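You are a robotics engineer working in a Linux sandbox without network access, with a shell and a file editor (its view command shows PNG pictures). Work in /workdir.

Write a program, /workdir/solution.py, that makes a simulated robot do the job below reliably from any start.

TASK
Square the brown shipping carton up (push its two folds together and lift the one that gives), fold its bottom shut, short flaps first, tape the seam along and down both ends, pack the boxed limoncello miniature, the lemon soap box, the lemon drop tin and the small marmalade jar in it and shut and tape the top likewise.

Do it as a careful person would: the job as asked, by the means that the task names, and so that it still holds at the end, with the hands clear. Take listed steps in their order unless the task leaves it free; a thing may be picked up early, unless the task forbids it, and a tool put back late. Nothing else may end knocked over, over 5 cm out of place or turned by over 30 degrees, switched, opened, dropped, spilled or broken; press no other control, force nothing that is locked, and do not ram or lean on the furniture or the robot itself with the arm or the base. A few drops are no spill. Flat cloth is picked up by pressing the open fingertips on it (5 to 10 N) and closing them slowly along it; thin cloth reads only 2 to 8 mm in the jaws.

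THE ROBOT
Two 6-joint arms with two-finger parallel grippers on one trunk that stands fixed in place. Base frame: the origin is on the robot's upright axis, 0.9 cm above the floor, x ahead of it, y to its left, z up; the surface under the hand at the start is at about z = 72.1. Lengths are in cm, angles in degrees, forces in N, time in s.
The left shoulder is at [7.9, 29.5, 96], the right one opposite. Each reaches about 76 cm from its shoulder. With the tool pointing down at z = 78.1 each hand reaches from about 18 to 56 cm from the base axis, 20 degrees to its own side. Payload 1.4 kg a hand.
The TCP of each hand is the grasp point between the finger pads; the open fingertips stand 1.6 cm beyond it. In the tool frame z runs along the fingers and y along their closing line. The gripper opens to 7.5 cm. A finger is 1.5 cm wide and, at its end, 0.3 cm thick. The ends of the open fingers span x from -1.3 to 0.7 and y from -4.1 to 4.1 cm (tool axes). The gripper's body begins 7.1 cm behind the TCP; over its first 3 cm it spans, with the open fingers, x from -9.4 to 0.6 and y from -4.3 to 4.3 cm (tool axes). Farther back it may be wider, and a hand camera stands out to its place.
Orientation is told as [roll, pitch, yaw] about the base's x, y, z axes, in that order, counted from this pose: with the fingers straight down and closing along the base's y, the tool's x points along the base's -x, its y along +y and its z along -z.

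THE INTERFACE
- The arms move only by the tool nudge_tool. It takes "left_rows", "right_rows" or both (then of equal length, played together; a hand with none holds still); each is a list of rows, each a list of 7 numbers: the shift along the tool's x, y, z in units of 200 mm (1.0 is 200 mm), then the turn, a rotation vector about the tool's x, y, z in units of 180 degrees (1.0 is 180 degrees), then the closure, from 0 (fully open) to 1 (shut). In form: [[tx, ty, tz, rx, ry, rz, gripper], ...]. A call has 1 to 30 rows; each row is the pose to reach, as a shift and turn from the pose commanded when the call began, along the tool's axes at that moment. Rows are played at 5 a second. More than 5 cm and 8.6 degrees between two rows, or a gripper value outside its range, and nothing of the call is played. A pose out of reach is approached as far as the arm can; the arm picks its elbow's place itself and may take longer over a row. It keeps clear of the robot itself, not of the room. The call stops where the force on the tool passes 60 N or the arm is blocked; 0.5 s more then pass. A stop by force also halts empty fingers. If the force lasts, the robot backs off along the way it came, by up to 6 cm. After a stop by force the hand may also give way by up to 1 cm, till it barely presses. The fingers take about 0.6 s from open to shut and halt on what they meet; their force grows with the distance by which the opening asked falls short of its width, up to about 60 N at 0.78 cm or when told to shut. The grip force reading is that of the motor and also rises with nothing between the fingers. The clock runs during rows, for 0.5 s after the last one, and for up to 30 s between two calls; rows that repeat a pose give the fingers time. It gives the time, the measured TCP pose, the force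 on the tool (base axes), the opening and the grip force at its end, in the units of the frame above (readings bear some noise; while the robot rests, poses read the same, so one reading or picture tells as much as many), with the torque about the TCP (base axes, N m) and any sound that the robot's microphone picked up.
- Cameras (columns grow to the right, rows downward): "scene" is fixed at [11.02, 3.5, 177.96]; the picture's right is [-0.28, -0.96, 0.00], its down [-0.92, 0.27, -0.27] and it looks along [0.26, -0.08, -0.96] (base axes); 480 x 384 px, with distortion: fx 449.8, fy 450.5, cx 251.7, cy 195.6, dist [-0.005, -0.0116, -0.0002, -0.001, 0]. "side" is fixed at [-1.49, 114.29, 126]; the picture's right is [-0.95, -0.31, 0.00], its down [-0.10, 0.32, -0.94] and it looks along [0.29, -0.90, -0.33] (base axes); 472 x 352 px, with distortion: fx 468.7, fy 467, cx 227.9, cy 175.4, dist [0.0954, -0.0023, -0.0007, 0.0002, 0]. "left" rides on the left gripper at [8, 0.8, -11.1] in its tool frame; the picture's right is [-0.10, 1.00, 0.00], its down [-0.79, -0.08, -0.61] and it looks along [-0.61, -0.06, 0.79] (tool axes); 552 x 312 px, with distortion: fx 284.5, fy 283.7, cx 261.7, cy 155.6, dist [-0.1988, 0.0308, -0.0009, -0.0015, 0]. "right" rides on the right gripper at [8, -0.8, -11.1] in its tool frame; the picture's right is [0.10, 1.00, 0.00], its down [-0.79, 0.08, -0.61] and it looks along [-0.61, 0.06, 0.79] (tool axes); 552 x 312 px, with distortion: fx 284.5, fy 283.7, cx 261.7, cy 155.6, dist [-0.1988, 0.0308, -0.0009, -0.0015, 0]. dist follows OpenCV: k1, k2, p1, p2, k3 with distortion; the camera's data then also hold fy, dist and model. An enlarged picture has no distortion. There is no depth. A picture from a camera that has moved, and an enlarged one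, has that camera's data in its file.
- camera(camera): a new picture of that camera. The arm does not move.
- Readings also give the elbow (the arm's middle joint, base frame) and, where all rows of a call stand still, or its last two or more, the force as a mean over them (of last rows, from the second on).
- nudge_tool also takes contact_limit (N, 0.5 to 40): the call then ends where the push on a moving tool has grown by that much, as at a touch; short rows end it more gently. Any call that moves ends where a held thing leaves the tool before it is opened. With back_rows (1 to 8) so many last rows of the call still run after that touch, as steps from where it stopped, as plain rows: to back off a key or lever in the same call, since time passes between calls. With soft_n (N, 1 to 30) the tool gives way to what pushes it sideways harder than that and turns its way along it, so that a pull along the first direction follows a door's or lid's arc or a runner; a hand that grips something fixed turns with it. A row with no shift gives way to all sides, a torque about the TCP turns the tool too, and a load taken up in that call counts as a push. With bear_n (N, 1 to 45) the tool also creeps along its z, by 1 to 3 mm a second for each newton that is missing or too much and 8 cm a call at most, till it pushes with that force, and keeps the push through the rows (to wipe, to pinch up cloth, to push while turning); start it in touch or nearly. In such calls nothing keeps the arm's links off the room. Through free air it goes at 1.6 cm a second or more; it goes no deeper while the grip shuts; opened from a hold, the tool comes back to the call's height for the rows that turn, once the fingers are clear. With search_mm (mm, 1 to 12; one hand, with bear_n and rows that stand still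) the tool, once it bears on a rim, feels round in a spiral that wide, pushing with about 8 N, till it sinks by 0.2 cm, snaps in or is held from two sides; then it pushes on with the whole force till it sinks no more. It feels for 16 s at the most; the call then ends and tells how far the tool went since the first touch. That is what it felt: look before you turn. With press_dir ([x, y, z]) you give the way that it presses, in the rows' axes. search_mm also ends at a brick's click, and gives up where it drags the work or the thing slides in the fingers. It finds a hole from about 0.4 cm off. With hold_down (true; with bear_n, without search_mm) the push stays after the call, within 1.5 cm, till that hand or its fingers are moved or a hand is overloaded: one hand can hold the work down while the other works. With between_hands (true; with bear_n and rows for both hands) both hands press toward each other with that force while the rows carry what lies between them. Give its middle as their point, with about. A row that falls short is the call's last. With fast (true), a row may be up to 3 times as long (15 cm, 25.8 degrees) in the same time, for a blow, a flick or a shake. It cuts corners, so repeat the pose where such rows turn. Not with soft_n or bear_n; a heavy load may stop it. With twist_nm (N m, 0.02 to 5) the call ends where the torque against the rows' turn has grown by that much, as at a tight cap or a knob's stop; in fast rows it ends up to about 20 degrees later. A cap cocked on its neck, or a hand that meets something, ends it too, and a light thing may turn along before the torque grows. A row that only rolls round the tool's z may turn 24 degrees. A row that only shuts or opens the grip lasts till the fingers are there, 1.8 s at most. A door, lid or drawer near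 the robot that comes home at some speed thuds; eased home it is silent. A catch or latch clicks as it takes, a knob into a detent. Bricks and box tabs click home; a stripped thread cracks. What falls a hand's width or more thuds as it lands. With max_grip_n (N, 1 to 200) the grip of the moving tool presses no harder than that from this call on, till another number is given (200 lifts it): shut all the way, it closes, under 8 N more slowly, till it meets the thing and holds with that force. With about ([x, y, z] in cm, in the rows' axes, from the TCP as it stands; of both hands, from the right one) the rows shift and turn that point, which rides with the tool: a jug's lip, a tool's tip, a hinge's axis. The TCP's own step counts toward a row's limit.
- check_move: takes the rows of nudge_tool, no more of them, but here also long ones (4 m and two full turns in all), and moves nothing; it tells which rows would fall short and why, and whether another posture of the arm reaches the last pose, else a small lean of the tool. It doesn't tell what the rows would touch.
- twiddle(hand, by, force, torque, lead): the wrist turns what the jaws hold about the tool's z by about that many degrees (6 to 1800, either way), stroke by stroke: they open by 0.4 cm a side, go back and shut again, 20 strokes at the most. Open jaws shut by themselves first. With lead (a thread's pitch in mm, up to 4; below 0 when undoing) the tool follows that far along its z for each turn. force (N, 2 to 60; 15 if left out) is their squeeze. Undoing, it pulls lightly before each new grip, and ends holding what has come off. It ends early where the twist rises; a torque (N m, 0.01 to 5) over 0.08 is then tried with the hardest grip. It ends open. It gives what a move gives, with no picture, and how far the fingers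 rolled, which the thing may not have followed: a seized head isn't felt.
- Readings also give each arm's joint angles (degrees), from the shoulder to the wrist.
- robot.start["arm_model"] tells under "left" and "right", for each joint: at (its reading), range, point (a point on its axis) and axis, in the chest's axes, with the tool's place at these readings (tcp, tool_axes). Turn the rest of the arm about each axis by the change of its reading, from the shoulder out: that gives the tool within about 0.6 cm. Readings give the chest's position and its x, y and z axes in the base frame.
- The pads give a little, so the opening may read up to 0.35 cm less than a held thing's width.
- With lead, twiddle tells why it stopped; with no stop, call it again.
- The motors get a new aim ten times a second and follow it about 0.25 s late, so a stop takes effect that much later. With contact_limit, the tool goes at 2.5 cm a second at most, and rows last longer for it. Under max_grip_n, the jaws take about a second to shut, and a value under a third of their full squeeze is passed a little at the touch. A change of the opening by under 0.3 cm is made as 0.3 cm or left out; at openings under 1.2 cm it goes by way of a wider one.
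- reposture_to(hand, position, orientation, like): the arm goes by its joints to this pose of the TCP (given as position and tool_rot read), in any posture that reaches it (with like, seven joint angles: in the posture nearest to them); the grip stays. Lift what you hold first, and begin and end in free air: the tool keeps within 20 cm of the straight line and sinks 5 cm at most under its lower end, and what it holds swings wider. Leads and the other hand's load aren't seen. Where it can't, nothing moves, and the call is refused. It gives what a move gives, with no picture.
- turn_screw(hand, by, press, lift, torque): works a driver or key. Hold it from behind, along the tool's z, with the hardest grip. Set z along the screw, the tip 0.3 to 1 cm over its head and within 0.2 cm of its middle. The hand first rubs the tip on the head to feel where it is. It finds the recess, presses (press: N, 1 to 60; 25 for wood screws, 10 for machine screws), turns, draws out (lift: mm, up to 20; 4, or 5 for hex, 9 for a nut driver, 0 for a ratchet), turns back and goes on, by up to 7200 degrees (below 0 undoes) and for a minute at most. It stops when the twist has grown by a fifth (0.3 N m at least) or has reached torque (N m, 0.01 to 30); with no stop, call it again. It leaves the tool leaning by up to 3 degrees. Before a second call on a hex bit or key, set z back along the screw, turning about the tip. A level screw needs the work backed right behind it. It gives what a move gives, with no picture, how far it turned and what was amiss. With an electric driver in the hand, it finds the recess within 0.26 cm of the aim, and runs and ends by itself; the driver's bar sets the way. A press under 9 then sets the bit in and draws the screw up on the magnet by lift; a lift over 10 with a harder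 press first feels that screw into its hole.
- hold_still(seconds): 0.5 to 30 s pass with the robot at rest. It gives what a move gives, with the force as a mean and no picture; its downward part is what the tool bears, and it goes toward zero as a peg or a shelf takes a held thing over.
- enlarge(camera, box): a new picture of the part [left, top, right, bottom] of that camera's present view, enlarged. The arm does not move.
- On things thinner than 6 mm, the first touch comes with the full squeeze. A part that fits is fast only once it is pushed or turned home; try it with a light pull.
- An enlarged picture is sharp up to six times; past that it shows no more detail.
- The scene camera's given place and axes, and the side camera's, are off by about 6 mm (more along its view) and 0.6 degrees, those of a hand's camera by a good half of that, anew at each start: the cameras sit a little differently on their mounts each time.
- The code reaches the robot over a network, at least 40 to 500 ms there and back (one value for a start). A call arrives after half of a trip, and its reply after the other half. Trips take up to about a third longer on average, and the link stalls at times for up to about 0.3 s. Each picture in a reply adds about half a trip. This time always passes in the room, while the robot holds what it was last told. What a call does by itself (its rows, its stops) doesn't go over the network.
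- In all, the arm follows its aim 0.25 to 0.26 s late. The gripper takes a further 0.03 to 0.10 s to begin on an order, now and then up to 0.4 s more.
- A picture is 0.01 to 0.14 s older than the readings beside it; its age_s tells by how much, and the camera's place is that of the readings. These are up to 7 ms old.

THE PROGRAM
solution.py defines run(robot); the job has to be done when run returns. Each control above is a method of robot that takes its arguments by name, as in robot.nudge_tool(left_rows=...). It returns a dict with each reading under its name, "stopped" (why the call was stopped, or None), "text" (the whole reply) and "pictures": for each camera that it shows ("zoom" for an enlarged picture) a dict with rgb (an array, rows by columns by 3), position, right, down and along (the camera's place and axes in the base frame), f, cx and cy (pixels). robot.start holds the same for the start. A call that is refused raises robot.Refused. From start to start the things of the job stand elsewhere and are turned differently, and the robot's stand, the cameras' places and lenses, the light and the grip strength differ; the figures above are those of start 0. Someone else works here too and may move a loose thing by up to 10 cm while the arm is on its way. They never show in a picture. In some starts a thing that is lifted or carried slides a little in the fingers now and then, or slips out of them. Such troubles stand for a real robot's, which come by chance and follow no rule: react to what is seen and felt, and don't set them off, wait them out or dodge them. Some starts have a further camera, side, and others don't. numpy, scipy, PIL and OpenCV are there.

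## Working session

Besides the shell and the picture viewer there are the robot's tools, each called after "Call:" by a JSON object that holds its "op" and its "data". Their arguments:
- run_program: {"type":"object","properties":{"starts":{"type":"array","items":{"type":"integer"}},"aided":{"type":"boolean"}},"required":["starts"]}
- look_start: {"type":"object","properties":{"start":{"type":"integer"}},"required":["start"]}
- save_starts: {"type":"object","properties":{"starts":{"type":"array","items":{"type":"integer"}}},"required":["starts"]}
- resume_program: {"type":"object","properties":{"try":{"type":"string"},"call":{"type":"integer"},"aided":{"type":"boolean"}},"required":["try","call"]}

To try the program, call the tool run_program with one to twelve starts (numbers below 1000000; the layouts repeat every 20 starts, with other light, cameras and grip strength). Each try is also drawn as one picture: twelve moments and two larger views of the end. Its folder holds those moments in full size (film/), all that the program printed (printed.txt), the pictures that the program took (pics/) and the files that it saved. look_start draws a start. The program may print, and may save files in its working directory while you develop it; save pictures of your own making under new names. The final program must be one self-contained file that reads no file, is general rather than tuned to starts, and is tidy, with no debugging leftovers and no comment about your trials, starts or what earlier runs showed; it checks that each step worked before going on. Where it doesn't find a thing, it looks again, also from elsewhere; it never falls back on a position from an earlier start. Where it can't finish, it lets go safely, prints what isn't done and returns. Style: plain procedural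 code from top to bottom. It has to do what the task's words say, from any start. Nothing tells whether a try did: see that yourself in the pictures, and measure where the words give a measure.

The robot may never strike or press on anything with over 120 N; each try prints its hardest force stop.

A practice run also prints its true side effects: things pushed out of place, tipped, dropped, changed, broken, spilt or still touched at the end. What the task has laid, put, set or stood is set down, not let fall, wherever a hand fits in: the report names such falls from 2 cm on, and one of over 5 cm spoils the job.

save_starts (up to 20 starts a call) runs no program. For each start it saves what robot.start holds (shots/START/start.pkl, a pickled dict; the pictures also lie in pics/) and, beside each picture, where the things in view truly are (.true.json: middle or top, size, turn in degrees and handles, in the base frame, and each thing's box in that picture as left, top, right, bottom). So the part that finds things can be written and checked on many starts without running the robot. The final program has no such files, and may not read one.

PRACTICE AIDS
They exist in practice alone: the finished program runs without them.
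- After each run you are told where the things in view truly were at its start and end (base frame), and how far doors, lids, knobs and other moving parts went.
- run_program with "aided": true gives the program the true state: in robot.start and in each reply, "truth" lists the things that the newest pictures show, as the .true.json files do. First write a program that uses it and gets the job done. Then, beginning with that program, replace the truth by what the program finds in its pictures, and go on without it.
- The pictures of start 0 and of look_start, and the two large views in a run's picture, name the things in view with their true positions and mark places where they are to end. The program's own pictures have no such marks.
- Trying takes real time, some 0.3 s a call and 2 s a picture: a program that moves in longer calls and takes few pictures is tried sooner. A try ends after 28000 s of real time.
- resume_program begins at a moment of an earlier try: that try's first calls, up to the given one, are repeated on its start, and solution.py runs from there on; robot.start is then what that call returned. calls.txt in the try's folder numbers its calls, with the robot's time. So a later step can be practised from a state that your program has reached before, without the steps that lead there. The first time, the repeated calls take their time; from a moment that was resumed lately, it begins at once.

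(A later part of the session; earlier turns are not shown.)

```bash
cd /workdir && cat src/plan.py src/see.py
```

```text
# ---------------------------------------------------------------- the carton's shape

LENGTH, WIDTH, HEIGHT, BOARD, FLAP = 22.0, 15.0, 10.1, 0.35, 7.55
WALLS = ('front', 'right', 'back', 'left')
ENDS = {'bottom': -1, 'top': 1}


def panels(K, angle=90.0, folds=None):
    """Boxes (pose, half sizes) of walls and flaps. K is the carton's middle: x along the long walls, y to its top."""
    half = WIDTH / 2 * vec(math.cos(math.radians(angle)), 0, math.sin(math.radians(angle)))
    corners = [vec(x * LENGTH / 2, 0, 0) + s * half for x, s in ((-1, -1), (1, -1), (1, 1), (-1, 1))]
    boxes = {}
    for i, wall in enumerate(WALLS):
        a, b = corners[i], corners[(i + 1) % 4]
        span, height = np.linalg.norm(b - a) / 2, HEIGHT / 2 - BOARD * (i % 2)
        W = K @ pose((a + b) / 2, axes(np.cross(b - a, (0, 1, 0)), b - a)) @ pose((0, 0, -BOARD / 2))
        boxes[wall] = (W, vec(span, height, BOARD / 2))
        for end, s in ENDS.items():
            hinge = W @ pose((0, s * height, 0), rot((s, 0, 0), (folds or {}).get((wall, end), 0.0)))
            boxes[wall, end] = (hinge @ pose((0, s * FLAP / 2, 0)), vec(span - BOARD, FLAP / 2, BOARD / 2))
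    return boxes


# ---------------------------------------------------------------- keeping clear

def other(hand):
    return HANDS[hand == 'left']


def ball_distances(a, b):
    return np.sqrt(np.abs((a ** 2).sum(-1)[..., None] + (b ** 2).sum(-1)[..., None, :] - 2 * a @ np.swapaxes(b, -1, -2).copy()))


def clearance(hand, T, opening=None, boxes=None, touching=False, partner=True, handled=()):
    """Room to the joints' ends and distance to all that is known, for a stack of tool poses; fingers may meet handled boxes."""
    room, middles, radii = arm_balls(hand, T, S['gap'][hand] if opening is None else opening, S['held'][hand])
    if boxes is None:
        boxes = [box for thing in S['things'].values() for box in thing]
    middles = np.moveaxis(np.ascontiguousarray(np.moveaxis(middles, -1, 0), np.float32), 0, -1)
    free = middles[..., 2] - float(S['table'])
    for box in boxes:
        free = np.minimum(free, box_distance(middles, box))
    if touching:
        free[..., :PALM] = (free[..., :PALM] - radii[:PALM]) * np.repeat(8 / (1.8 - FINGER[:, 1]), 2) + radii[:PALM]
        free[..., :2] = 9
    for box in handled:
        free[..., PALM:] = np.minimum(free[..., PALM:], box_distance(middles[..., PALM:, :], box) + 1)
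    free = np.minimum(free, box_distance(middles, PLATE) - 1.5)
    for side in (1, -1):
        foot = box_distance(middles[..., :-len(ARM_RADII), :], (pose((6, 30 * side, 92)), vec(6, 6, 8)))
        free[..., :-len(ARM_RADII)] = np.minimum(free[..., :-len(ARM_RADII)], foot - 1.5)
    if partner is not False:
        mate = other(hand)
        _, theirs, sizes = arm_balls(mate, measured(mate) if partner is True else partner, S['gap'][mate], S['held'][mate])
        free = np.minimum(free, (ball_distances(middles, np.float32(theirs)) - sizes).min(-1) - 3)
    return room, (free - radii).min(-1)


def joint_line(hand, a, b, step=3.5, turn_step=8.0):
    """Tool poses along a straight line between two sets of joint angles."""
    T = tool_pose(hand, np.linspace(a, b, 13))
    shift = np.linalg.norm(np.diff(T[:, :3, 3], axis=0), axis=1).max()
    turn = np.linalg.norm(rotvec(T[1:, :3, :3] @ np.swapaxes(T[:-1, :3, :3], 1, 2)), axis=1).max()
    return tool_pose(hand, np.linspace(a, b, 2 + int(12 * max(shift / step, turn / turn_step)))[1:])


def route(hand, start, goal, margin=3.0):
    """Tool poses of a clear way between two poses, by up to two stations."""
    ends = np.array([start, goal])
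    a, b = solve_arm(hand, ends)[0]
    end_room = clearance(hand, ends)[1] - 0.3

    def clear(p, q):
        T = joint_line(hand, p, q, 2.0, 5.0)
        away = np.linalg.norm(T[:, None, :3, 3] - ends[:, :3, 3], axis=-1)
        return (clearance(hand, T)[1] >= np.minimum(margin, (end_room + 0.2 * away).min(1))).all()

    def length(*way):
        return sum(np.linalg.norm((p - q) * vec(1, 1, 0.7, 0.4, 0.4, 0.25), axis=-1) for p, q in zip(way, way[1:]))

    way = [a, b]
    if not clear(a, b):
        dice = np.random.default_rng(0)
        stations = a + (b - a) * dice.random((900, 1)) + dice.normal(size=(900, 6)) * dice.uniform(4, 35, (900, 1))
        stations = np.clip(stations, JOINT_RANGE[:, 0] + vec(5, 5, 30, 5, 8, 5), JOINT_RANGE[:, 1] - 8)
        T = tool_pose(hand, stations)
        stations = stations[(clearance(hand, T)[1] > margin) & (np.abs(solve_arm(hand, T)[0] - stations).max(1) < 1)]
        firsts, lasts = [], []
        for q in stations[np.argsort(length(a, stations, b))]:
            first, last = clear(a, q), clear(q, b)
            ways = [[a, q, b]] if first and last else [[a, q, p, b] for p in lasts[:5] if first] + [[a, p, q, b] for p in firsts[:5] if last]
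            way = next((w for w in ways if len(w) == 3 or clear(w[1], w[2])), None)
            if way:
                break
            firsts, lasts = firsts + [q] * int(first), lasts + [q] * int(last)
        else:
            raise Failed('no clear way for the %s hand' % hand)
    return [T for p, q in zip(way, way[1:]) for T in joint_line(hand, p, q)]


def travel(hand, goal, opening=None):
    """Takes a hand through free air to a pose."""
    if solve_arm(hand, goal)[1] < 1:
        raise Failed('the %s hand cannot reach %s %s' % (hand, np.round(goal[:3, 3]), np.round(solve_arm(hand, goal)[0])))
    before = S['gap'][hand]
    S['gap'][hand] = max(before, opening or 0)
    play({hand: route(hand, S['aim'][hand], goal) + [goal]}, {hand: before if opening is None else opening})


def slanted(azimuths, leans, rolls):
    """All hand rotations with the fingers leaning so far from straight down toward these headings, and so rolled."""
    grid = np.stack(np.meshgrid(azimuths, -np.asarray(leans, float), rolls, indexing='ij'), -1).reshape(-1, 3)
    return Rotation.from_euler('ZYZ', grid, degrees=True).as_matrix() @ FINGERS_DOWN


def placed(points, R, spot=TIP):
    """Tool poses that put a spot of the hand at these points; for a stack of rotations, one row of poses for each."""
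    R = R[:, None] if R.ndim == 3 else R
    return pose(np.asarray(points, float) - R @ np.asarray(spot, float), R)


def merits(hand, paths, bonus=0.0, enough=2.5, **settings):
    """How well each of these paths (paths x poses x 4 x 4) keeps clear of things and of the joints' ends."""
    room = solve_arm(hand, paths)[1].min(1)
    able = room > 3
    free = np.full(len(paths), -99.0)
    if able.any():
        free[able] = clearance(hand, paths[able], **settings)[1].min(1)
    least = np.minimum(free, room / 6)
    return np.minimum(least, enough) + 3 * np.minimum(least - 0.5, 0) + 0.05 * np.minimum(free, 6) + 0.01 * np.minimum(room, 30) + bonus


def choose(hand, paths, bonus=0.0, enough=2.5, **settings):
    """Which of these paths is the best, and its merit."""
    merit = merits(hand, paths, bonus, enough, **settings)
    k = np.argmax(merit)
    dbg_choice(hand, paths[k], settings)  #dev
    return k, merit[k]


def hands_apart(lefts, rights, opening):
    """The least distance between the two arms, for each of the left paths with each of the right; the fingers may come nearer."""
    (_, ours, radii), (_, theirs, _) = arm_balls('left', lefts, opening), arm_balls('right', rights, opening)
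    radii, theirs = np.float32(radii - 0.8 * (np.arange(len(radii)) < PALM)), np.float32(theirs)
    return np.array([(ball_distances(balls, theirs) - (radii + radii[:, None])).reshape(len(rights), -1).min(1) for balls in np.float32(ours)])


def choose_pair(paths, bonus, enough=1.5, **settings):
    """The best two paths to be played together, one of each hand's."""
    best = {}
    for hand in HANDS:
        merit = merits(hand, paths[hand], bonus[hand], enough, partner=False, **settings)
        order = np.argsort(-merit)[:max(1, np.sum(merit > merit.max() - 4))]
        order = order[np.unique(np.geomspace(1, len(order), 70).astype(int) - 1)]
        best[hand] = paths[hand][order], merit[order]
    free = hands_apart(best['left'][0], best['right'][0], settings['opening'])
    total = best['left'][1][:, None] + best['right'][1] + np.minimum(free, 5) + 3 * np.minimum(free - 3.5, 0)
    pair = {hand: best[hand][0][k] for hand, k in zip(HANDS, np.unravel_index(total.argmax(), total.shape))}
    for h in HANDS: dbg_choice(h, pair[h], dict(settings, partner=False))  #dev
    if S.get('verbose', 0) > 1: print('   apart %.1f' % hands_apart(pair['left'][None], pair['right'][None], settings['opening']).min())  #dev
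    return pair
# ---------------------------------------------------------------- pictures

def project(view, points, camera=None):
    """Pixels and depths of points."""
    p = at(inv(view['pose'] if camera is None else camera), points)
    depth = np.maximum(p[..., 2], 0.5)
    x, y = np.clip(p[..., 0] / depth, -2.5, 2.5), np.clip(p[..., 1] / depth, -2.5, 2.5)
    k1, k2, p1, p2, k3 = view['dist']
    r = x * x + y * y
    gain = 1 + np.polyval([k3, k2, k1, 0], np.minimum(r, 2.5))
    bent = np.stack([x * gain + 2 * p1 * x * y + p2 * (r + 2 * x * x), y * gain + p1 * (r + 2 * y * y) + 2 * p2 * x * y], -1)
    return bent * view['focal'] + view['centre'], p[..., 2]


def sample(image, pixels, outside=0):
    pixels = np.asarray(pixels, np.float32)
    grid = pixels.reshape(-1, 1, 2) if pixels.ndim < 3 else pixels
    found = cv2.remap(np.asarray(image, np.float32), grid, None, cv2.INTER_LINEAR, borderValue=(outside,) * 3)
    return found.reshape(pixels.shape[:-1] + image.shape[2:])


CUBE = np.array([(x, y, z) for x in (-1, 1) for y in (-1, 1) for z in (-1, 1)], float)
STAR = np.vstack([np.eye(3), -np.eye(3), CUBE / math.sqrt(3)])
ROBOT_PARTS = (range(0, PALM, 2), range(1, PALM, 2), range(PALM, PALM + 12), range(PALM + 12, PALM + 15), [PALM + 15],
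               range(-13, -9), range(-10, -3), range(-4, 0), [-1, PALM + 10])


def paint(mask, view, points):
    """Marks the outline of these points in a mask."""
    pixels, depth = project(view, points)
    if (depth > 2.5).sum() > 2:
        cv2.fillConvexPoly(mask, cv2.convexHull(pixels[depth > 2.5].round().astype(np.int32)), 1)
    return mask


def camera_pose(view):
    carrier = corrected(view['owner'], view['read']) if view['owner'] in HANDS else np.eye(4)
    return carrier @ view['given'] @ S['mounts'][view['owner']]


def view_of(picture, owner):
    """A picture with its camera, its warmth and brightness, and a mask of where the robot shows in it."""
    rgb = np.asarray(picture['rgb'], np.float32)
    view = {'pose': pose(picture['position'], axes(picture['along'], picture['right'])), 'rgb': rgb,
            'focal': vec(picture['f'], picture.get('fy') or picture['f']), 'centre': vec(picture['cx'], picture['cy']),
            'dist': vec(*picture['dist']) if picture.get('dist') is not None else np.zeros(5)}
    view['owner'] = owner
    if owner in HANDS:
        view['read'] = read_pose(owner)
    view['given'] = inv(view.get('read', np.eye(4))) @ view['pose']
    view['pose'] = camera_pose(view)
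    soft = np.log(cv2.GaussianBlur(rgb, (0, 0), 0.6) + 8)
    view['warmth'], view['light'] = soft[..., 0] - soft[..., 2], soft[..., :2].mean(-1)
    view['hidden'] = np.zeros(rgb.shape[:2], np.uint8)
    if owner == 'scene':
        paint(view['hidden'], view, at(PLATE[0], CUBE * (PLATE[1] + 0.5)))
    for hand in HANDS:
        _, middles, radii = arm_balls(hand, measured(hand), gap(hand))
        for part in ROBOT_PARTS[:3] if hand == owner else ROBOT_PARTS:
            grown = radii[part] + (0.45 if hand == owner else 1.0)
            paint(view['hidden'], view, (middles[part, None] + STAR * grown[:, None, None]).reshape(-1, 3))
    return view


def look(camera='scene', middle=None, radius=26.0):
    """A new view; of the scene camera, enlarged round a point if one is given."""
    if middle is None:
        return view_of(S['robot'].camera(camera=camera)['pictures'][camera], camera)
    whole = S['whole'] = S.get('whole') or look()
    pixel, depth = project(whole, middle)
    size = vec(*whole['rgb'].shape[1::-1])
    half = size * min(0.5, whole['focal'][0] * radius / depth / size.min())
    pixel = np.clip(pixel, half, size - half)
    box = [int(v) for v in np.r_[pixel - half, pixel + half]]
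    return view_of(S['robot'].enlarge(camera='scene', box=box)['pictures']['zoom'], 'scene')


MAP_CELL = 0.5
MAP = np.stack(np.meshgrid(np.arange(-5, 105, MAP_CELL), np.arange(-105, 65, MAP_CELL), 0.0, indexing='ij'), -1)[:, :, 0]


def from_above(view, image, height, outside=0):
    """An image of the view laid on the map, as if all that it shows lay at this height."""
    return sample(image, project(view, MAP + UP * height)[0], outside)


def sum_over(image, kernel):
    return cv2.filter2D(np.asarray(image, np.float32), -1, kernel, borderType=cv2.BORDER_CONSTANT)


# ---------------------------------------------------------------- fitting boxes to pictures

def cast(eye, targets, boxes):
    """For rays from the eye through the targets: the share of the way to the first hit, and the box and face axis hit."""
    share, which, face = np.full(len(targets), np.inf), np.full(len(targets), -1), np.zeros(len(targets), int)
    for i, (T, half) in enumerate(boxes):
        start, way = at(inv(T), eye), (targets - eye) @ T[:3, :3] + 1e-9
        a, b = (-half - start) / way, (half - start) / way
        enter = np.minimum(a, b)
        hit = (enter.max(1) < np.maximum(a, b).min(1)) & (enter.max(1) < share) & (enter.max(1) > 0)
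        share[hit], which[hit], face[hit] = enter.max(1)[hit], i, enter.argmax(1)[hit]
    return share, which, face


def edge_marks(view, camera, boxes):
    """Points on the visible edges of card panels: box, own place, normal in the picture and weights of the three cues."""
    which, local, along = [], [], []
    for i, (T, half) in enumerate(boxes):
        for axis in (0, 1):
            steps = np.linspace(0.4 - half[axis], half[axis] - 0.4, int(2.5 * half[axis]))
            for corner in CUBE[CUBE[:, axis] > 0] * half * (1 - np.eye(3)[axis]):
                local.append(corner + np.outer(steps, np.eye(3)[axis]))
                which += [i] * len(steps)
                along += [T[:3, axis]] * len(steps)
    which, local, along = np.array(which), np.vstack(local), np.array(along)
    points, eye = mark_places(boxes, which, local), camera[:3, 3]
    pixels, depth = project(view, points, camera)
    aside = np.cross(along, points - eye)
    aside *= (0.6 * depth / view['focal'][0] / np.linalg.norm(aside, axis=1))[:, None]
    normal = project(view, points + aside, camera)[0] - pixels
    normal /= np.linalg.norm(normal, axis=1)[:, None] + 1e-9
    (_, box_a, face_a), (_, box_b, face_b) = cast(eye, points - aside, boxes), cast(eye, points + aside, boxes)
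    facing = np.array([T[:3, 2] for T, _ in boxes])
    inner = (box_a >= 0) & (box_b >= 0)
    flap = np.array([abs(half[1] - FLAP / 2) < 0.3 for _, half in boxes] + [False])
    cut = (flap[box_a] & (face_a < 2)) * 1.0 - (flap[box_b] & (face_b < 2))
    outline = ((box_b >= 0) * 1.0 - (box_a >= 0)) * np.where(cut == 0, 1, 0.4)
    crease = inner & (face_a == 2) & (face_b == 2) & (np.abs((facing[box_a] * facing[box_b]).sum(1)) < 0.9)
    cues = np.column_stack([outline, 0.6 * cut, crease])
    keep = cues.any(1) & (depth > 3) & (sample(view['hidden'], pixels, 1) == 0) & ((1 - cast(eye, points, boxes)[0]) * depth < 0.05)
    return which[keep], local[keep], normal[keep], cues[keep]


def mark_places(boxes, which, local):
    T = np.array([box[0] for box in boxes])[which]
    return np.einsum('nij,nj->ni', T[:, :3, :3], local) + T[:, :3, 3]


def edge_scores(view, pixels, normal, cues, reach):
    """How much each place, in half pixels along each mark's normal, looks like its edge (0 to 1)."""
    line = pixels[:, None] + normal[:, None] * np.arange(-reach - 1, reach + 1.1, 0.5)[:, None]
    warmth, light, hidden = sample(view['warmth'], line), sample(view['light'], line), sample(view['hidden'], line, 1) > 0
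    warmth, light = (warmth[:, 4:] - warmth[:, :-4]) / 0.12, (light[:, 4:] - light[:, :-4]) / 0.15
    step = np.maximum(cues[:, :1] * warmth + cues[:, 1:2] * light + cues[:, 2:] * np.abs(light), 0)
    return np.where(hidden[:, 4:] | hidden[:, :-4], 0.1, step ** 2 / (1 + step ** 2))


def best_shift(scores, slopes, middle, spread):
    """The change of the unknowns that brings most marks on to edges, by a random search that narrows."""
    dice = np.random.default_rng(0)
    mean, cover, half = middle * 0, np.diag(spread ** 2), scores.shape[1] // 2
    cover *= min(1, (half / 4) ** 2 / np.mean((slopes ** 2) @ spread ** 2))
    for blur in np.geomspace(half / 5, 1.5, 9):
        table = ndimage.gaussian_filter1d(ndimage.maximum_filter1d(scores, 1 + int(blur), 1), blur / 1.5, 1, mode='constant')
        tries = dice.multivariate_normal(mean, cover, 500)
        place = np.clip(np.round(2 * tries @ slopes.T).astype(int) + half, 0, 2 * half)
        merit = table[np.arange(len(table)), place].mean(1) - 0.004 * (((tries - middle) / spread) ** 2).sum(1)
        elite = tries[np.argsort(-merit)[:50]]
        mean, cover = elite.mean(0), 0.85 * np.atleast_2d(np.cov(elite.T)) + 0.15 * cover
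    return mean


def fit_edges(model, guess, spread, views, reaches=(30, 12, 3, 2)):
    """Fits the unknowns of model(x) -> (boxes, cameras); gives them, the share of marks on edges and their information."""
    x, spread = np.array(guess, float), np.array(spread, float)
    for reach in reaches:
        boxes, cameras = model(x)
        marks = [edge_marks(view, camera, boxes) for view, camera in zip(views, cameras)]
        used = [i for i, m in enumerate(marks) if len(m[0]) > 10]
        if not used:
            return x, 0.0, np.diag(spread ** -2)

        def pixels(values):
            boxes, cameras = model(values)
            return [project(views[i], mark_places(boxes, *marks[i][:2]), cameras[i])[0] for i in used]

        now, normal = pixels(x), np.vstack([marks[i][2] for i in used])
        slopes = np.column_stack([((np.vstack(pixels(x + d)) - np.vstack(now)) * normal).sum(1) for d in np.eye(len(x)) * 0.01]) / 0.01
        scores = np.vstack([edge_scores(views[i], p, *marks[i][2:], reach) for i, p in zip(used, now)])
        if reach > 4:
            x = x + best_shift(scores, slopes, guess - x, spread)
            continue
        sharp = (scores / (1 - scores) + 1e-6) ** 3
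        offset = sharp @ np.arange(-reach, reach + 0.1, 0.5) / sharp.sum(1)
        change = 0 * x
        for _ in range(6):
            weight = scores.max(1) ** 2 / (1 + ((offset - slopes @ change) / 0.7) ** 2) ** 2
            information = 0.1 * (slopes.T * weight) @ slopes + np.diag(spread ** -2)
            change = np.linalg.solve(information, 0.1 * slopes.T @ (weight * offset) + (guess - x) / spread ** 2)
        x = x + change
    return x, np.mean((scores.max(1) > 0.4) & (np.abs(offset - slopes @ change) < 1.2)), information
```

```bash
cd /workdir && cat src/spot.py src/find.py src/survey.py
```

```text
# ---------------------------------------------------------------- knowing things by their looks

GOODS = {'limoncello': vec(11.4, 3.8, 3.8), 'soap box': vec(7.9, 5.0, 3.0), 'jar': vec(5.2, 5.2, 4.1), 'tin': vec(5.6, 5.6, 3.0)}
SQUARE, ROUND = CUBE[::2, :2], np.array([toward(a)[:2] for a in range(0, 360, 15)])
GREY, WOOD, CARD, WHITE, INK = (150, 150, 150), (195, 160, 120), (180, 140, 95), (235, 232, 220), (160, 165, 190)
SHEET_SLOPE = rot((1, 0, 0), 62)


def prism(colour, shape, x, y, length, width, *heights):
    return colour, np.array([(x + a * length / 2, y + b * width / 2, z) for a, b in shape for z in heights])


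def lemon(x, y, z, size):
    leaves = [((75, 125, 65), *leaf) for leaf in ((-1, 1, 1, 0.55), (-1.13, -0.13, 0.55, 0.9), (0.43, 0.7, 0.9, 0.55), (0.6, 0.3, 0.35, 0.75))]
    return [prism(colour, ROUND, x + size * a, y + size * b, size * length, size * width, z)
            for colour, a, b, length, width in leaves + [((228, 202, 60), 0, 0, 1.15, 1.6)]]


def labelled(name, shape, sides, rim, border, motif, words):
    """The parts of one of the goods: its sides, its top, and a label with a lemon and words."""
    length, width, z = GOODS[name]
    return [prism(sides, shape, 0, 0, length, width, 0, z), prism(rim, shape, 0, 0, length, width, z),
            prism(WHITE, shape, 0, 0, length - 2 * border, width - 2 * border, z), prism(INK, SQUARE, *words, z), *lemon(*motif[:2], z, motif[2])]


LOOKS = {  # size of a search cell, colour round the thing, painted parts from below up
    'limoncello': (0.25, WOOD, labelled('limoncello', SQUARE, (50, 62, 115), (70, 90, 165), 0.2, (-3.45, -0.15, 1), (1.45, 0, 6.1, 0.8))),
    'soap box': (0.25, WOOD, labelled('soap box', SQUARE, (150, 128, 50), (232, 205, 80), 0.2, (-2.2, -0.2, 1.33), (1.05, 0, 4.2, 1.1))),
    'jar': (0.25, WOOD, labelled('jar', ROUND, (175, 112, 45), (210, 172, 90), 0.6, (0.26, 0.4, 0.9), (0, -1, 2.4, 0.45))),
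    'tin': (0.25, WOOD, labelled('tin', ROUND, (48, 92, 55), (62, 128, 75), 0.56, (0.3, 0.43, 1), (0, -1.16, 2.7, 0.5))),
    'gun': (0.5, GREY, [prism((45, 80, 135), SQUARE, -12.3, -2.75, 13, 2.6, 1.6, 4.2), prism((160, 100, 50), SQUARE, 8.6, -2.6, 2.6, 3, 2, 5),
                        prism((150, 92, 42), ROUND, 0, 0, 10.9, 10.9, 0.7, 5.5), prism((195, 120, 55), ROUND, 0, 0, 10.9, 10.9, 5.5),
                        prism((52, 90, 145), ROUND, 0, 0, 7.6, 7.6, 5.5), prism((45, 45, 48), ROUND, 10.6, -6.15, 2.4, 2.4, 3, 5.5)]),
    'flat carton': (1, GREY, [prism(CARD, SQUARE, 0, 0, LENGTH + WIDTH, HEIGHT + 2 * FLAP, 1), *lemon(1.4, -0.6, 1, 2.9),
                              prism((135, 112, 118), SQUARE, 10.2, 0.8, 12, 1.8, 1)]
                    + [prism((70, 55, 40), SQUARE, -3.3, y, 0.6, FLAP, 1) for y in (-8.8, 8.8)]),
    'board': (1, GREY, [prism(WOOD, SQUARE, 0, 0, 19, 28, 0.85)]),
    'leaflet': (1, GREY, [(colour, points @ SHEET_SLOPE.T) for colour, points in [prism((175, 175, 170), SQUARE, 0, 15, 42, 30, 0)] + [
        prism((110, 88, 62), ROUND, x, y, 9.4, width, 0) for x in (-15, -5, 5, 15) for y, width in ((19, 10), (6.3, 7.5))]])}


def tints(rgb):
    return np.log(cv2.GaussianBlur(np.asarray(rgb, np.float32), (0, 0), 0.7) + 20) @ np.float32([[0.2, 1, 0], [0.2, -1, 1], [0.2, 0, -1]])


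def likeness(image, seen, pattern, mask):
    """The correlation of a pattern with the seen part of an image, at each place."""
    pattern = (pattern - pattern[mask > 0].mean(0)) * mask[..., None]
    energy, count = (pattern ** 2).sum(-1), sum_over(seen, mask) + 1
    ours, theirs = np.dstack([sum_over(seen, pattern[..., c]) for c in range(3)]), sum_over(image, mask)
    common = sum(sum_over(image[..., c], pattern[..., c]) for c in range(3)) - (ours * theirs).sum(-1) / count
    spreads = sum_over(seen, energy) - (ours ** 2).sum(-1) / count, sum_over((image ** 2).sum(-1), mask) - (theirs ** 2).sum(-1) / count
    return common / np.sqrt((spreads[0] + 0.1 * energy.sum()) * (spreads[1] + 0.05 * energy.sum()))


def match(view, name, middle, reach, cell, yaws, scales):
    """Paints a thing as the view would show it, and slides that over the view; gives the best likeness and its pose."""
    _, ground, parts = LOOKS[name]
    level, eye = middle + parts[-1][1][:, 2].mean() * UP, view['pose'][:3, 3]
    size = int(1.2 * max(np.linalg.norm(points, axis=1).max() for _, points in parts) / cell) + 5
    steps = np.arange(-size - int(reach / cell), size + int(reach / cell) + 1) * cell
    grid = level + np.stack(np.meshgrid(steps, steps, 0.0), -1)[:, :, 0]
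    pixels = project(view, grid)[0]
    seen = (sample(view['hidden'], pixels, 1) == 0).astype(np.float32)
    soft = cv2.GaussianBlur(view['rgb'], (0, 0), 0.4 * cell * view['focal'][0] / np.linalg.norm(level - eye))
    image, best = tints(sample(soft, pixels, 128)) * seen[..., None], (-1, None)
    for yaw in yaws:
        for scale in scales:
            pattern, mask = np.full((2 * size + 1, 2 * size + 1, 3), ground, np.uint8), np.zeros((2 * size + 1,) * 2, np.uint8)
            for colour, points in parts:
                rays = at(pose(middle, scale * rot(UP, yaw)), points) - eye
                outline = cv2.convexHull((16 * (size + (eye + rays * (level - eye)[2] / rays[:, 2:] - level)[:, :2] / cell)).round().astype(np.int32))
                cv2.fillConvexPoly(pattern, outline, colour, cv2.LINE_8, 4)
                cv2.fillConvexPoly(mask, outline, 1, cv2.LINE_8, 4)
            mask = ndimage.distance_transform_edt(mask == 0) * cell <= 2.5 * LOOKS[name][0]
            score = likeness(image, seen, tints(pattern), mask.astype(np.float32)) * (np.linalg.norm(grid - level, axis=-1) <= reach)
            if score.max() > best[0]:
                best = score.max(), pose(grid.reshape(-1, 3)[score.argmax()] - level + middle, rot(UP, yaw))
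    return best


def spot(view, name, middles, reach, yaws=range(0, 360, 10)):
    """Seeks a thing round points of its support; gives how like it the best find is (1 at most), and its pose."""
    cell = LOOKS[name][0]
    score, G = max((match(view, name, middle, reach, cell, yaws, [1]) for middle in middles), key=lambda find: find[0])
    for step, scales in [(3, (0.95, 1, 1.05))] if name in GOODS else [(3, [1]), (0.8, [1])]:
        score, G = match(view, name, G[:3, 3], 4 * cell, cell / 3, heading(G[:3, 0]) + step * np.arange(-3, 4), scales)
    return score, G
# ---------------------------------------------------------------- calibration on the flat carton

FLAT_ANGLE = 2.0


def lying(x, y, yaw, angle, table):
    """The pose of the carton as it lies on its front wall."""
    return pose((x, y, table + BOARD + WIDTH / 2 * math.sin(math.radians(angle))), rot(UP, yaw))


def fingertip_pixels(views):
    """Where the tips of the open fingers show in the views of one hand: (point of the tool, pixel) pairs."""
    light, pairs = np.median([v['light'] for v in views], 0), []
    for side in (1, -1):
        tip = vec(0.7, 3.87 * side, 1.6)
        corner = project(views[0], tip, views[0]['given'])[0].astype(int) - 32
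        patch = light[corner[1]:corner[1] + 75, corner[0]:corner[0] + 64]
        dark, bright = np.percentile(patch[50:], 10), np.median(patch[:25])
        labels, count = ndimage.label(patch < (dark + bright) / 2)
        rows, columns = np.nonzero(labels == 1 + np.argmax(np.bincount(labels[-1], minlength=2)[1:]))
        if bright - dark > 0.3 and len(rows) and rows.min() > 1:
            pairs.append((tip, corner + vec(columns[rows <= rows.min() + 1].mean(), rows.min() - 0.5)))
    return pairs


def viewpoints(hand, target, count):
    """Clear hand poses, as unlike each other as may be, from which the hand's camera sees a point."""
    q = np.random.default_rng(0).uniform((-40, -30, 35, -75, 30, -105), (85, 80, 150, 78, 150, 105), (250000, 6))
    T = tool_pose(hand, q)
    sight = target - T[:, :3, 3] - T[:, :3, :3] @ vec(8, 0, -11.1)
    far = np.linalg.norm(sight, axis=1)
    good = ((T[:, :3, :3] @ unit((-0.5, 0, 0.87)) * sight).sum(1) > 0.99 * far) & (far > 25) & (far < 36) & (-sight[:, 2] > 0.6 * far)
    q, T = q[good], T[good]
    q = q[(clearance(hand, T, FULL_GAP)[1] > 5) & (np.abs(solve_arm(hand, T)[0] - q).max(1) < 1)]
    if len(q) < count:
        return tool_pose(hand, q)
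    picks = [np.argmin(q[:, 5])]
    while len(picks) < count:
        picks.append(np.argmax(np.linalg.norm((q[:, None] - q[picks]) / q.std(0), axis=2).min(1)))
    return tool_pose(hand, q[sorted(picks, key=lambda i: q[i, 5])])


def look_from(hand, T):
    travel(hand, T, FULL_GAP)
    note(S['robot'].hold_still(seconds=0.5))
    return look(hand)


def small_move(v):
    return pose(v[:3], from_rotvec(v[3:6]))


def adjust(K, views, reaches):
    """Finds joint offsets, camera mounts and bench height from views of the flat carton; gives the carton's pose."""
    boxes, fixes = list(panels(K, FLAT_ANGLE).values()), []
    for view in views:
        view['pose'] = camera_pose(view)
        x, share, information = fit_edges(lambda v: (boxes, [view['pose'] @ small_move(v)]), np.zeros(6), (1.5, 1.5, 1.5, 4, 4, 4),
                                          [view], reaches)
        if share > 0.5:
            fixes.append((view, inv(view['pose'] @ small_move(x)) @ K, np.linalg.cholesky(information).T))
    if any(sum(view['owner'] == hand for view, _, _ in fixes) < 3 for hand in HANDS):
        raise Failed('the hand cameras do not show the carton well')
    own = {hand: [view for view in views if view['owner'] == hand] for hand in HANDS}
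    tips = [(own[hand][0], *pair) for hand in HANDS for pair in fingertip_pixels(own[hand])]
    guess = np.r_[K[:2, 3], heading(K[:3, 0]), S['table'], np.zeros(30)]
    spread = np.r_[2, 2, 3, 2, np.tile((0.7, 0.8, 0.9, 2.5, 2.5, 2.5), 2), np.tile((0.3, 0.3, 0.45, 0.35, 0.35, 0.35), 3) * np.repeat((1, 1, 1.6), 6)]

    def take(x):
        S['offsets'] = {'left': x[4:10], 'right': x[10:16]}
        S['mounts'] = {'left': small_move(x[16:]), 'right': small_move(x[22:]), 'scene': small_move(x[28:])}
        S['table'] = x[3]
        return lying(*x[:3], FLAT_ANGLE, x[3])

    def misfit(x):
        back, parts = inv(take(x)), [(x - guess) / spread]
        for view, carton_seen, weight in fixes:
            miss = carton_seen @ back @ camera_pose(view)
            parts.append(weight @ np.r_[miss[:3, 3], rotvec(miss[:3, :3])])
        for view, tip, pixel in tips:
            parts.append(project(view, tip, view['given'] @ S['mounts'][view['owner']])[0] - pixel)
        return np.concatenate(parts)

    found = optimize.least_squares(misfit, guess, loss='soft_l1', f_scale=2, x_scale=spread, max_nfev=15)
    if S.get('verbose'):
        print('   calibrated on', len(fixes), 'of', len(views), 'tips', len(tips), 'cost %.0f' % found.cost, 'table %.2f' % found.x[3], np.round(found.x[4:16], 1))
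    return take(found.x)


def park(*hands):
    for hand in hands:
        T = tool_pose(hand, vec(-25, -25, 85, 70, 90, 0))
        if apart(T, S['aim'][hand])[0] > 3:
            travel(hand, T)


def calibrate():
    """Looks at the flat carton from many postures, to learn where the hands and cameras truly are."""
    K, views = S['carton'], []
    for hand in HANDS:
        for T in viewpoints(hand, K[:3, 3], 9):
            views.append(look_from(hand, T))
        park(hand)
    views.append(look('scene', K[:3, 3]))
    for reaches in ((45, 20, 8, 3, 2), (6, 3, 2, 2)):
        K = adjust(K, views, reaches)
    S['aim'] = {hand: corrected(hand, S['sent'][hand]) for hand in HANDS}
    note_carton(K, FLAT_ANGLE)
# ---------------------------------------------------------------- what is where

BULK = {'gun': [((0, 0, 2.9), (5, 5, 2.9)), ((8, -4.5, 2.9), (3.8, 2.8, 2.9)), ((-12.3, -2.75, 2.9), (6.5, 1.4, 1.8))],
        'board': [((0, 0, 0), (9.5, 14, 0.85))], 'leaflet': [((0, 10, 3), (21, 10, 3)), ((0, 12, 10), (21, 8, 4)), ((0, 13, 20), (21, 5, 7))],
        **{name: [(size * UP / 2, size / 2)] for name, size in GOODS.items()}}
ALIKE = {'flat carton': 0.45, 'gun': 0.55, **dict.fromkeys(GOODS, 0.58)}


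def note_carton(K, angle, folds=None):
    S['carton'], S['angle'] = K, angle
    S['folds'] = S['folds'] if folds is None else folds
    S['things']['carton'] = list(panels(K, angle, S['folds']).values())


def note_thing(name, G):
    """G is the thing's pose on what it lies on."""
    S['poses'][name] = G
    S['things'][name] = [(G @ pose(middle), vec(*half)) for middle, half in BULK[name]]


def boxes_but(*names):
    return [box for name, thing in S['things'].items() if name not in names for box in thing]


def on_bench(p):
    return vec(*p[:2], S['table'])


def underlay(p):
    """The point of the board or else of the bench that lies under a point."""
    p = on_bench(p)
    return p + sum(box[1] * UP for box in S['things'].get('board', ()) if box_distance(p, box) < 0)


def views_on(middle, radius):
    """Views of a place, one after the other: the scene camera's, then those of the hands from several sides."""
    park(*HANDS)
    yield look('scene', middle, radius)
    for hand in sorted(HANDS, key=lambda h: -SIDE[h] * middle[1]):
        for T in viewpoints(hand, middle, 3):
            yield look_from(hand, T)
        park(hand)


def seek(name, middle, reach, views=()):
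    """The pose of a thing that is within reach of a point; where these views don't show enough of it, new ones are taken."""
    middle = np.array(middle)
    for view in itertools.chain(views, views_on(middle, reach + 8)):
        score, G = spot(view, name, [middle], reach)
        hidden = sample(view['hidden'], project(view, at(G, [points.mean(0) for _, points in LOOKS[name][2]]))[0], 1)
        if S.get('verbose', 0) > (score > ALIKE[name]): print('   seek', name, view['owner'], '%.2f' % score, fm(G[:3, 3]), '%.0f' % heading(G[:3, 0]), hidden.sum())  #dev
        if score > ALIKE[name]:
            if not (hidden[0] and hidden[-1]):
                return G
            middle[:] = G[:3, 3]
    raise Failed('the %s is not to be seen' % name)


def see_flat_carton(middle, reach, height_spread=0.01):
    """Finds the flat carton; its size in the picture tells the bench's height."""
    G = seek('flat carton', middle, reach)
    park(*HANDS)
    view = look('scene', G[:3, 3])
    found = fit_edges(lambda v: (list(panels(lying(*v[:3], FLAT_ANGLE, v[3]), FLAT_ANGLE).values()), [view['pose']]),
                      (*G[:2, 3], heading(G[:3, 0]), S['table']), (1, 1, 3, height_spread), [view], (20, 8, 3, 2))[0]
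    S['table'] = found[3]
    note_carton(lying(*found[:3], FLAT_ANGLE, found[3]), FLAT_ANGLE)


def see_bench_edge(view):
    """The line that best parts the grey bench top from what is in front of it: its normal and distance."""
    seen = from_above(view, view['hidden'], S['table'], 1) == 0
    tint = from_above(view, tints(view['rgb']), S['table'])
    tint -= np.median(tint[seen & (np.abs(MAP[..., :2] - (52, -30)) < (18, 35)).all(-1)], 0)
    grey = (np.abs(tint[..., 1:].sum(-1)) < 0.15) & (np.abs(tint[..., 1]) < 0.08) & (tint[..., 0] > -0.25)
    near = (np.abs(MAP[..., :2] - (25, -22)) < (25, 42)).all(-1)
    votes, lines = np.where(seen, 2.0 * grey - 1, -0.02)[near], []
    for yaw in range(-40, 41):
        counts, steps = np.histogram(MAP[near] @ -toward(yaw), 160, (-80, 0), weights=votes)
        lines.append((counts.cumsum().max(), yaw, -steps[1 + counts.cumsum().argmax()]))
    return toward(max(lines)[1]), max(lines)[2]


def survey():
    """Finds all that lies round the flat carton."""
    park(*HANDS)
    view, middle = look(), on_bench(S['carton'][:3, 3])
    for box in S['things']['carton']:
        paint(view['hidden'], view, at(box[0], CUBE * box[1]))
    score, G = spot(view, 'leaflet', [on_bench((x, y)) for x in (58, 74, 90) for y in range(-52, 30, 16)], 12, range(-140, -39, 8))
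    if S.get('verbose'): print('   leaflet %.2f' % score, fm(G[:3, 3]), '%.0f' % heading(G[:3, 0]))  #dev
    if score > 0.3:
        note_thing('leaflet', G)
    note_thing('gun', seek('gun', middle - (0, 35, 0), 42, [view]))
    beside = seek('soap box', middle + (0, 35, 0.85), 38, [view])[:3, 3]
    views = [look('scene', beside, 30)]
    for name in GOODS:
        note_thing(name, seek(name, beside, 27, views))
        paint(view['hidden'], view, at(S['poses'][name], 1.2 * LOOKS[name][2][0][1]))
    note_thing('board', spot(view, 'board', [on_bench(np.mean([S['poses'][name][:3, 3] for name in GOODS], 0))], 9)[1])
    paint(view['hidden'], view, at(S['poses']['board'], LOOKS['board'][2][0][1]))
    S['edge'] = see_bench_edge(view)


def outline(low, high, z=0.5):
    """Points along the sides of a rectangle."""
    return np.array([(x, y, z) for i, x in enumerate(np.linspace(low[0], high[0], 11)) for k, y in enumerate(np.linspace(low[1], high[1], 9))
                     if i in (0, 10) or k in (0, 8)])


def room_for(places, points, overhang, *ignored):
    """How far these points of a thing keep from the other things, and from hanging so far over the bench's edge, at each place."""
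    points = places[..., None, :3, 3] + points @ np.swapaxes(places[..., :3, :3], -1, -2)
    free = points @ S['edge'][0] - S['edge'][1] + overhang
    for box in boxes_but(*ignored) + [PLATE]:
        free = np.minimum(free, box_distance(points, box))
    return free.min(-1)


def grid_of(*values):
    return np.stack(np.meshgrid(*values, indexing='ij'), -1).reshape(-1, len(values)).astype(float)


def bench_pose(place):
    """The pose for a place (x, y, yaw) on the bench, or a stack of them."""
    place = np.asarray(place, float)
    R = Rotation.from_euler('z', place[..., 2:].reshape(-1, 1), degrees=True).as_matrix().reshape(place.shape + (3,))
    return pose(place * (1, 1, 0) + S['table'] * UP, R)
```

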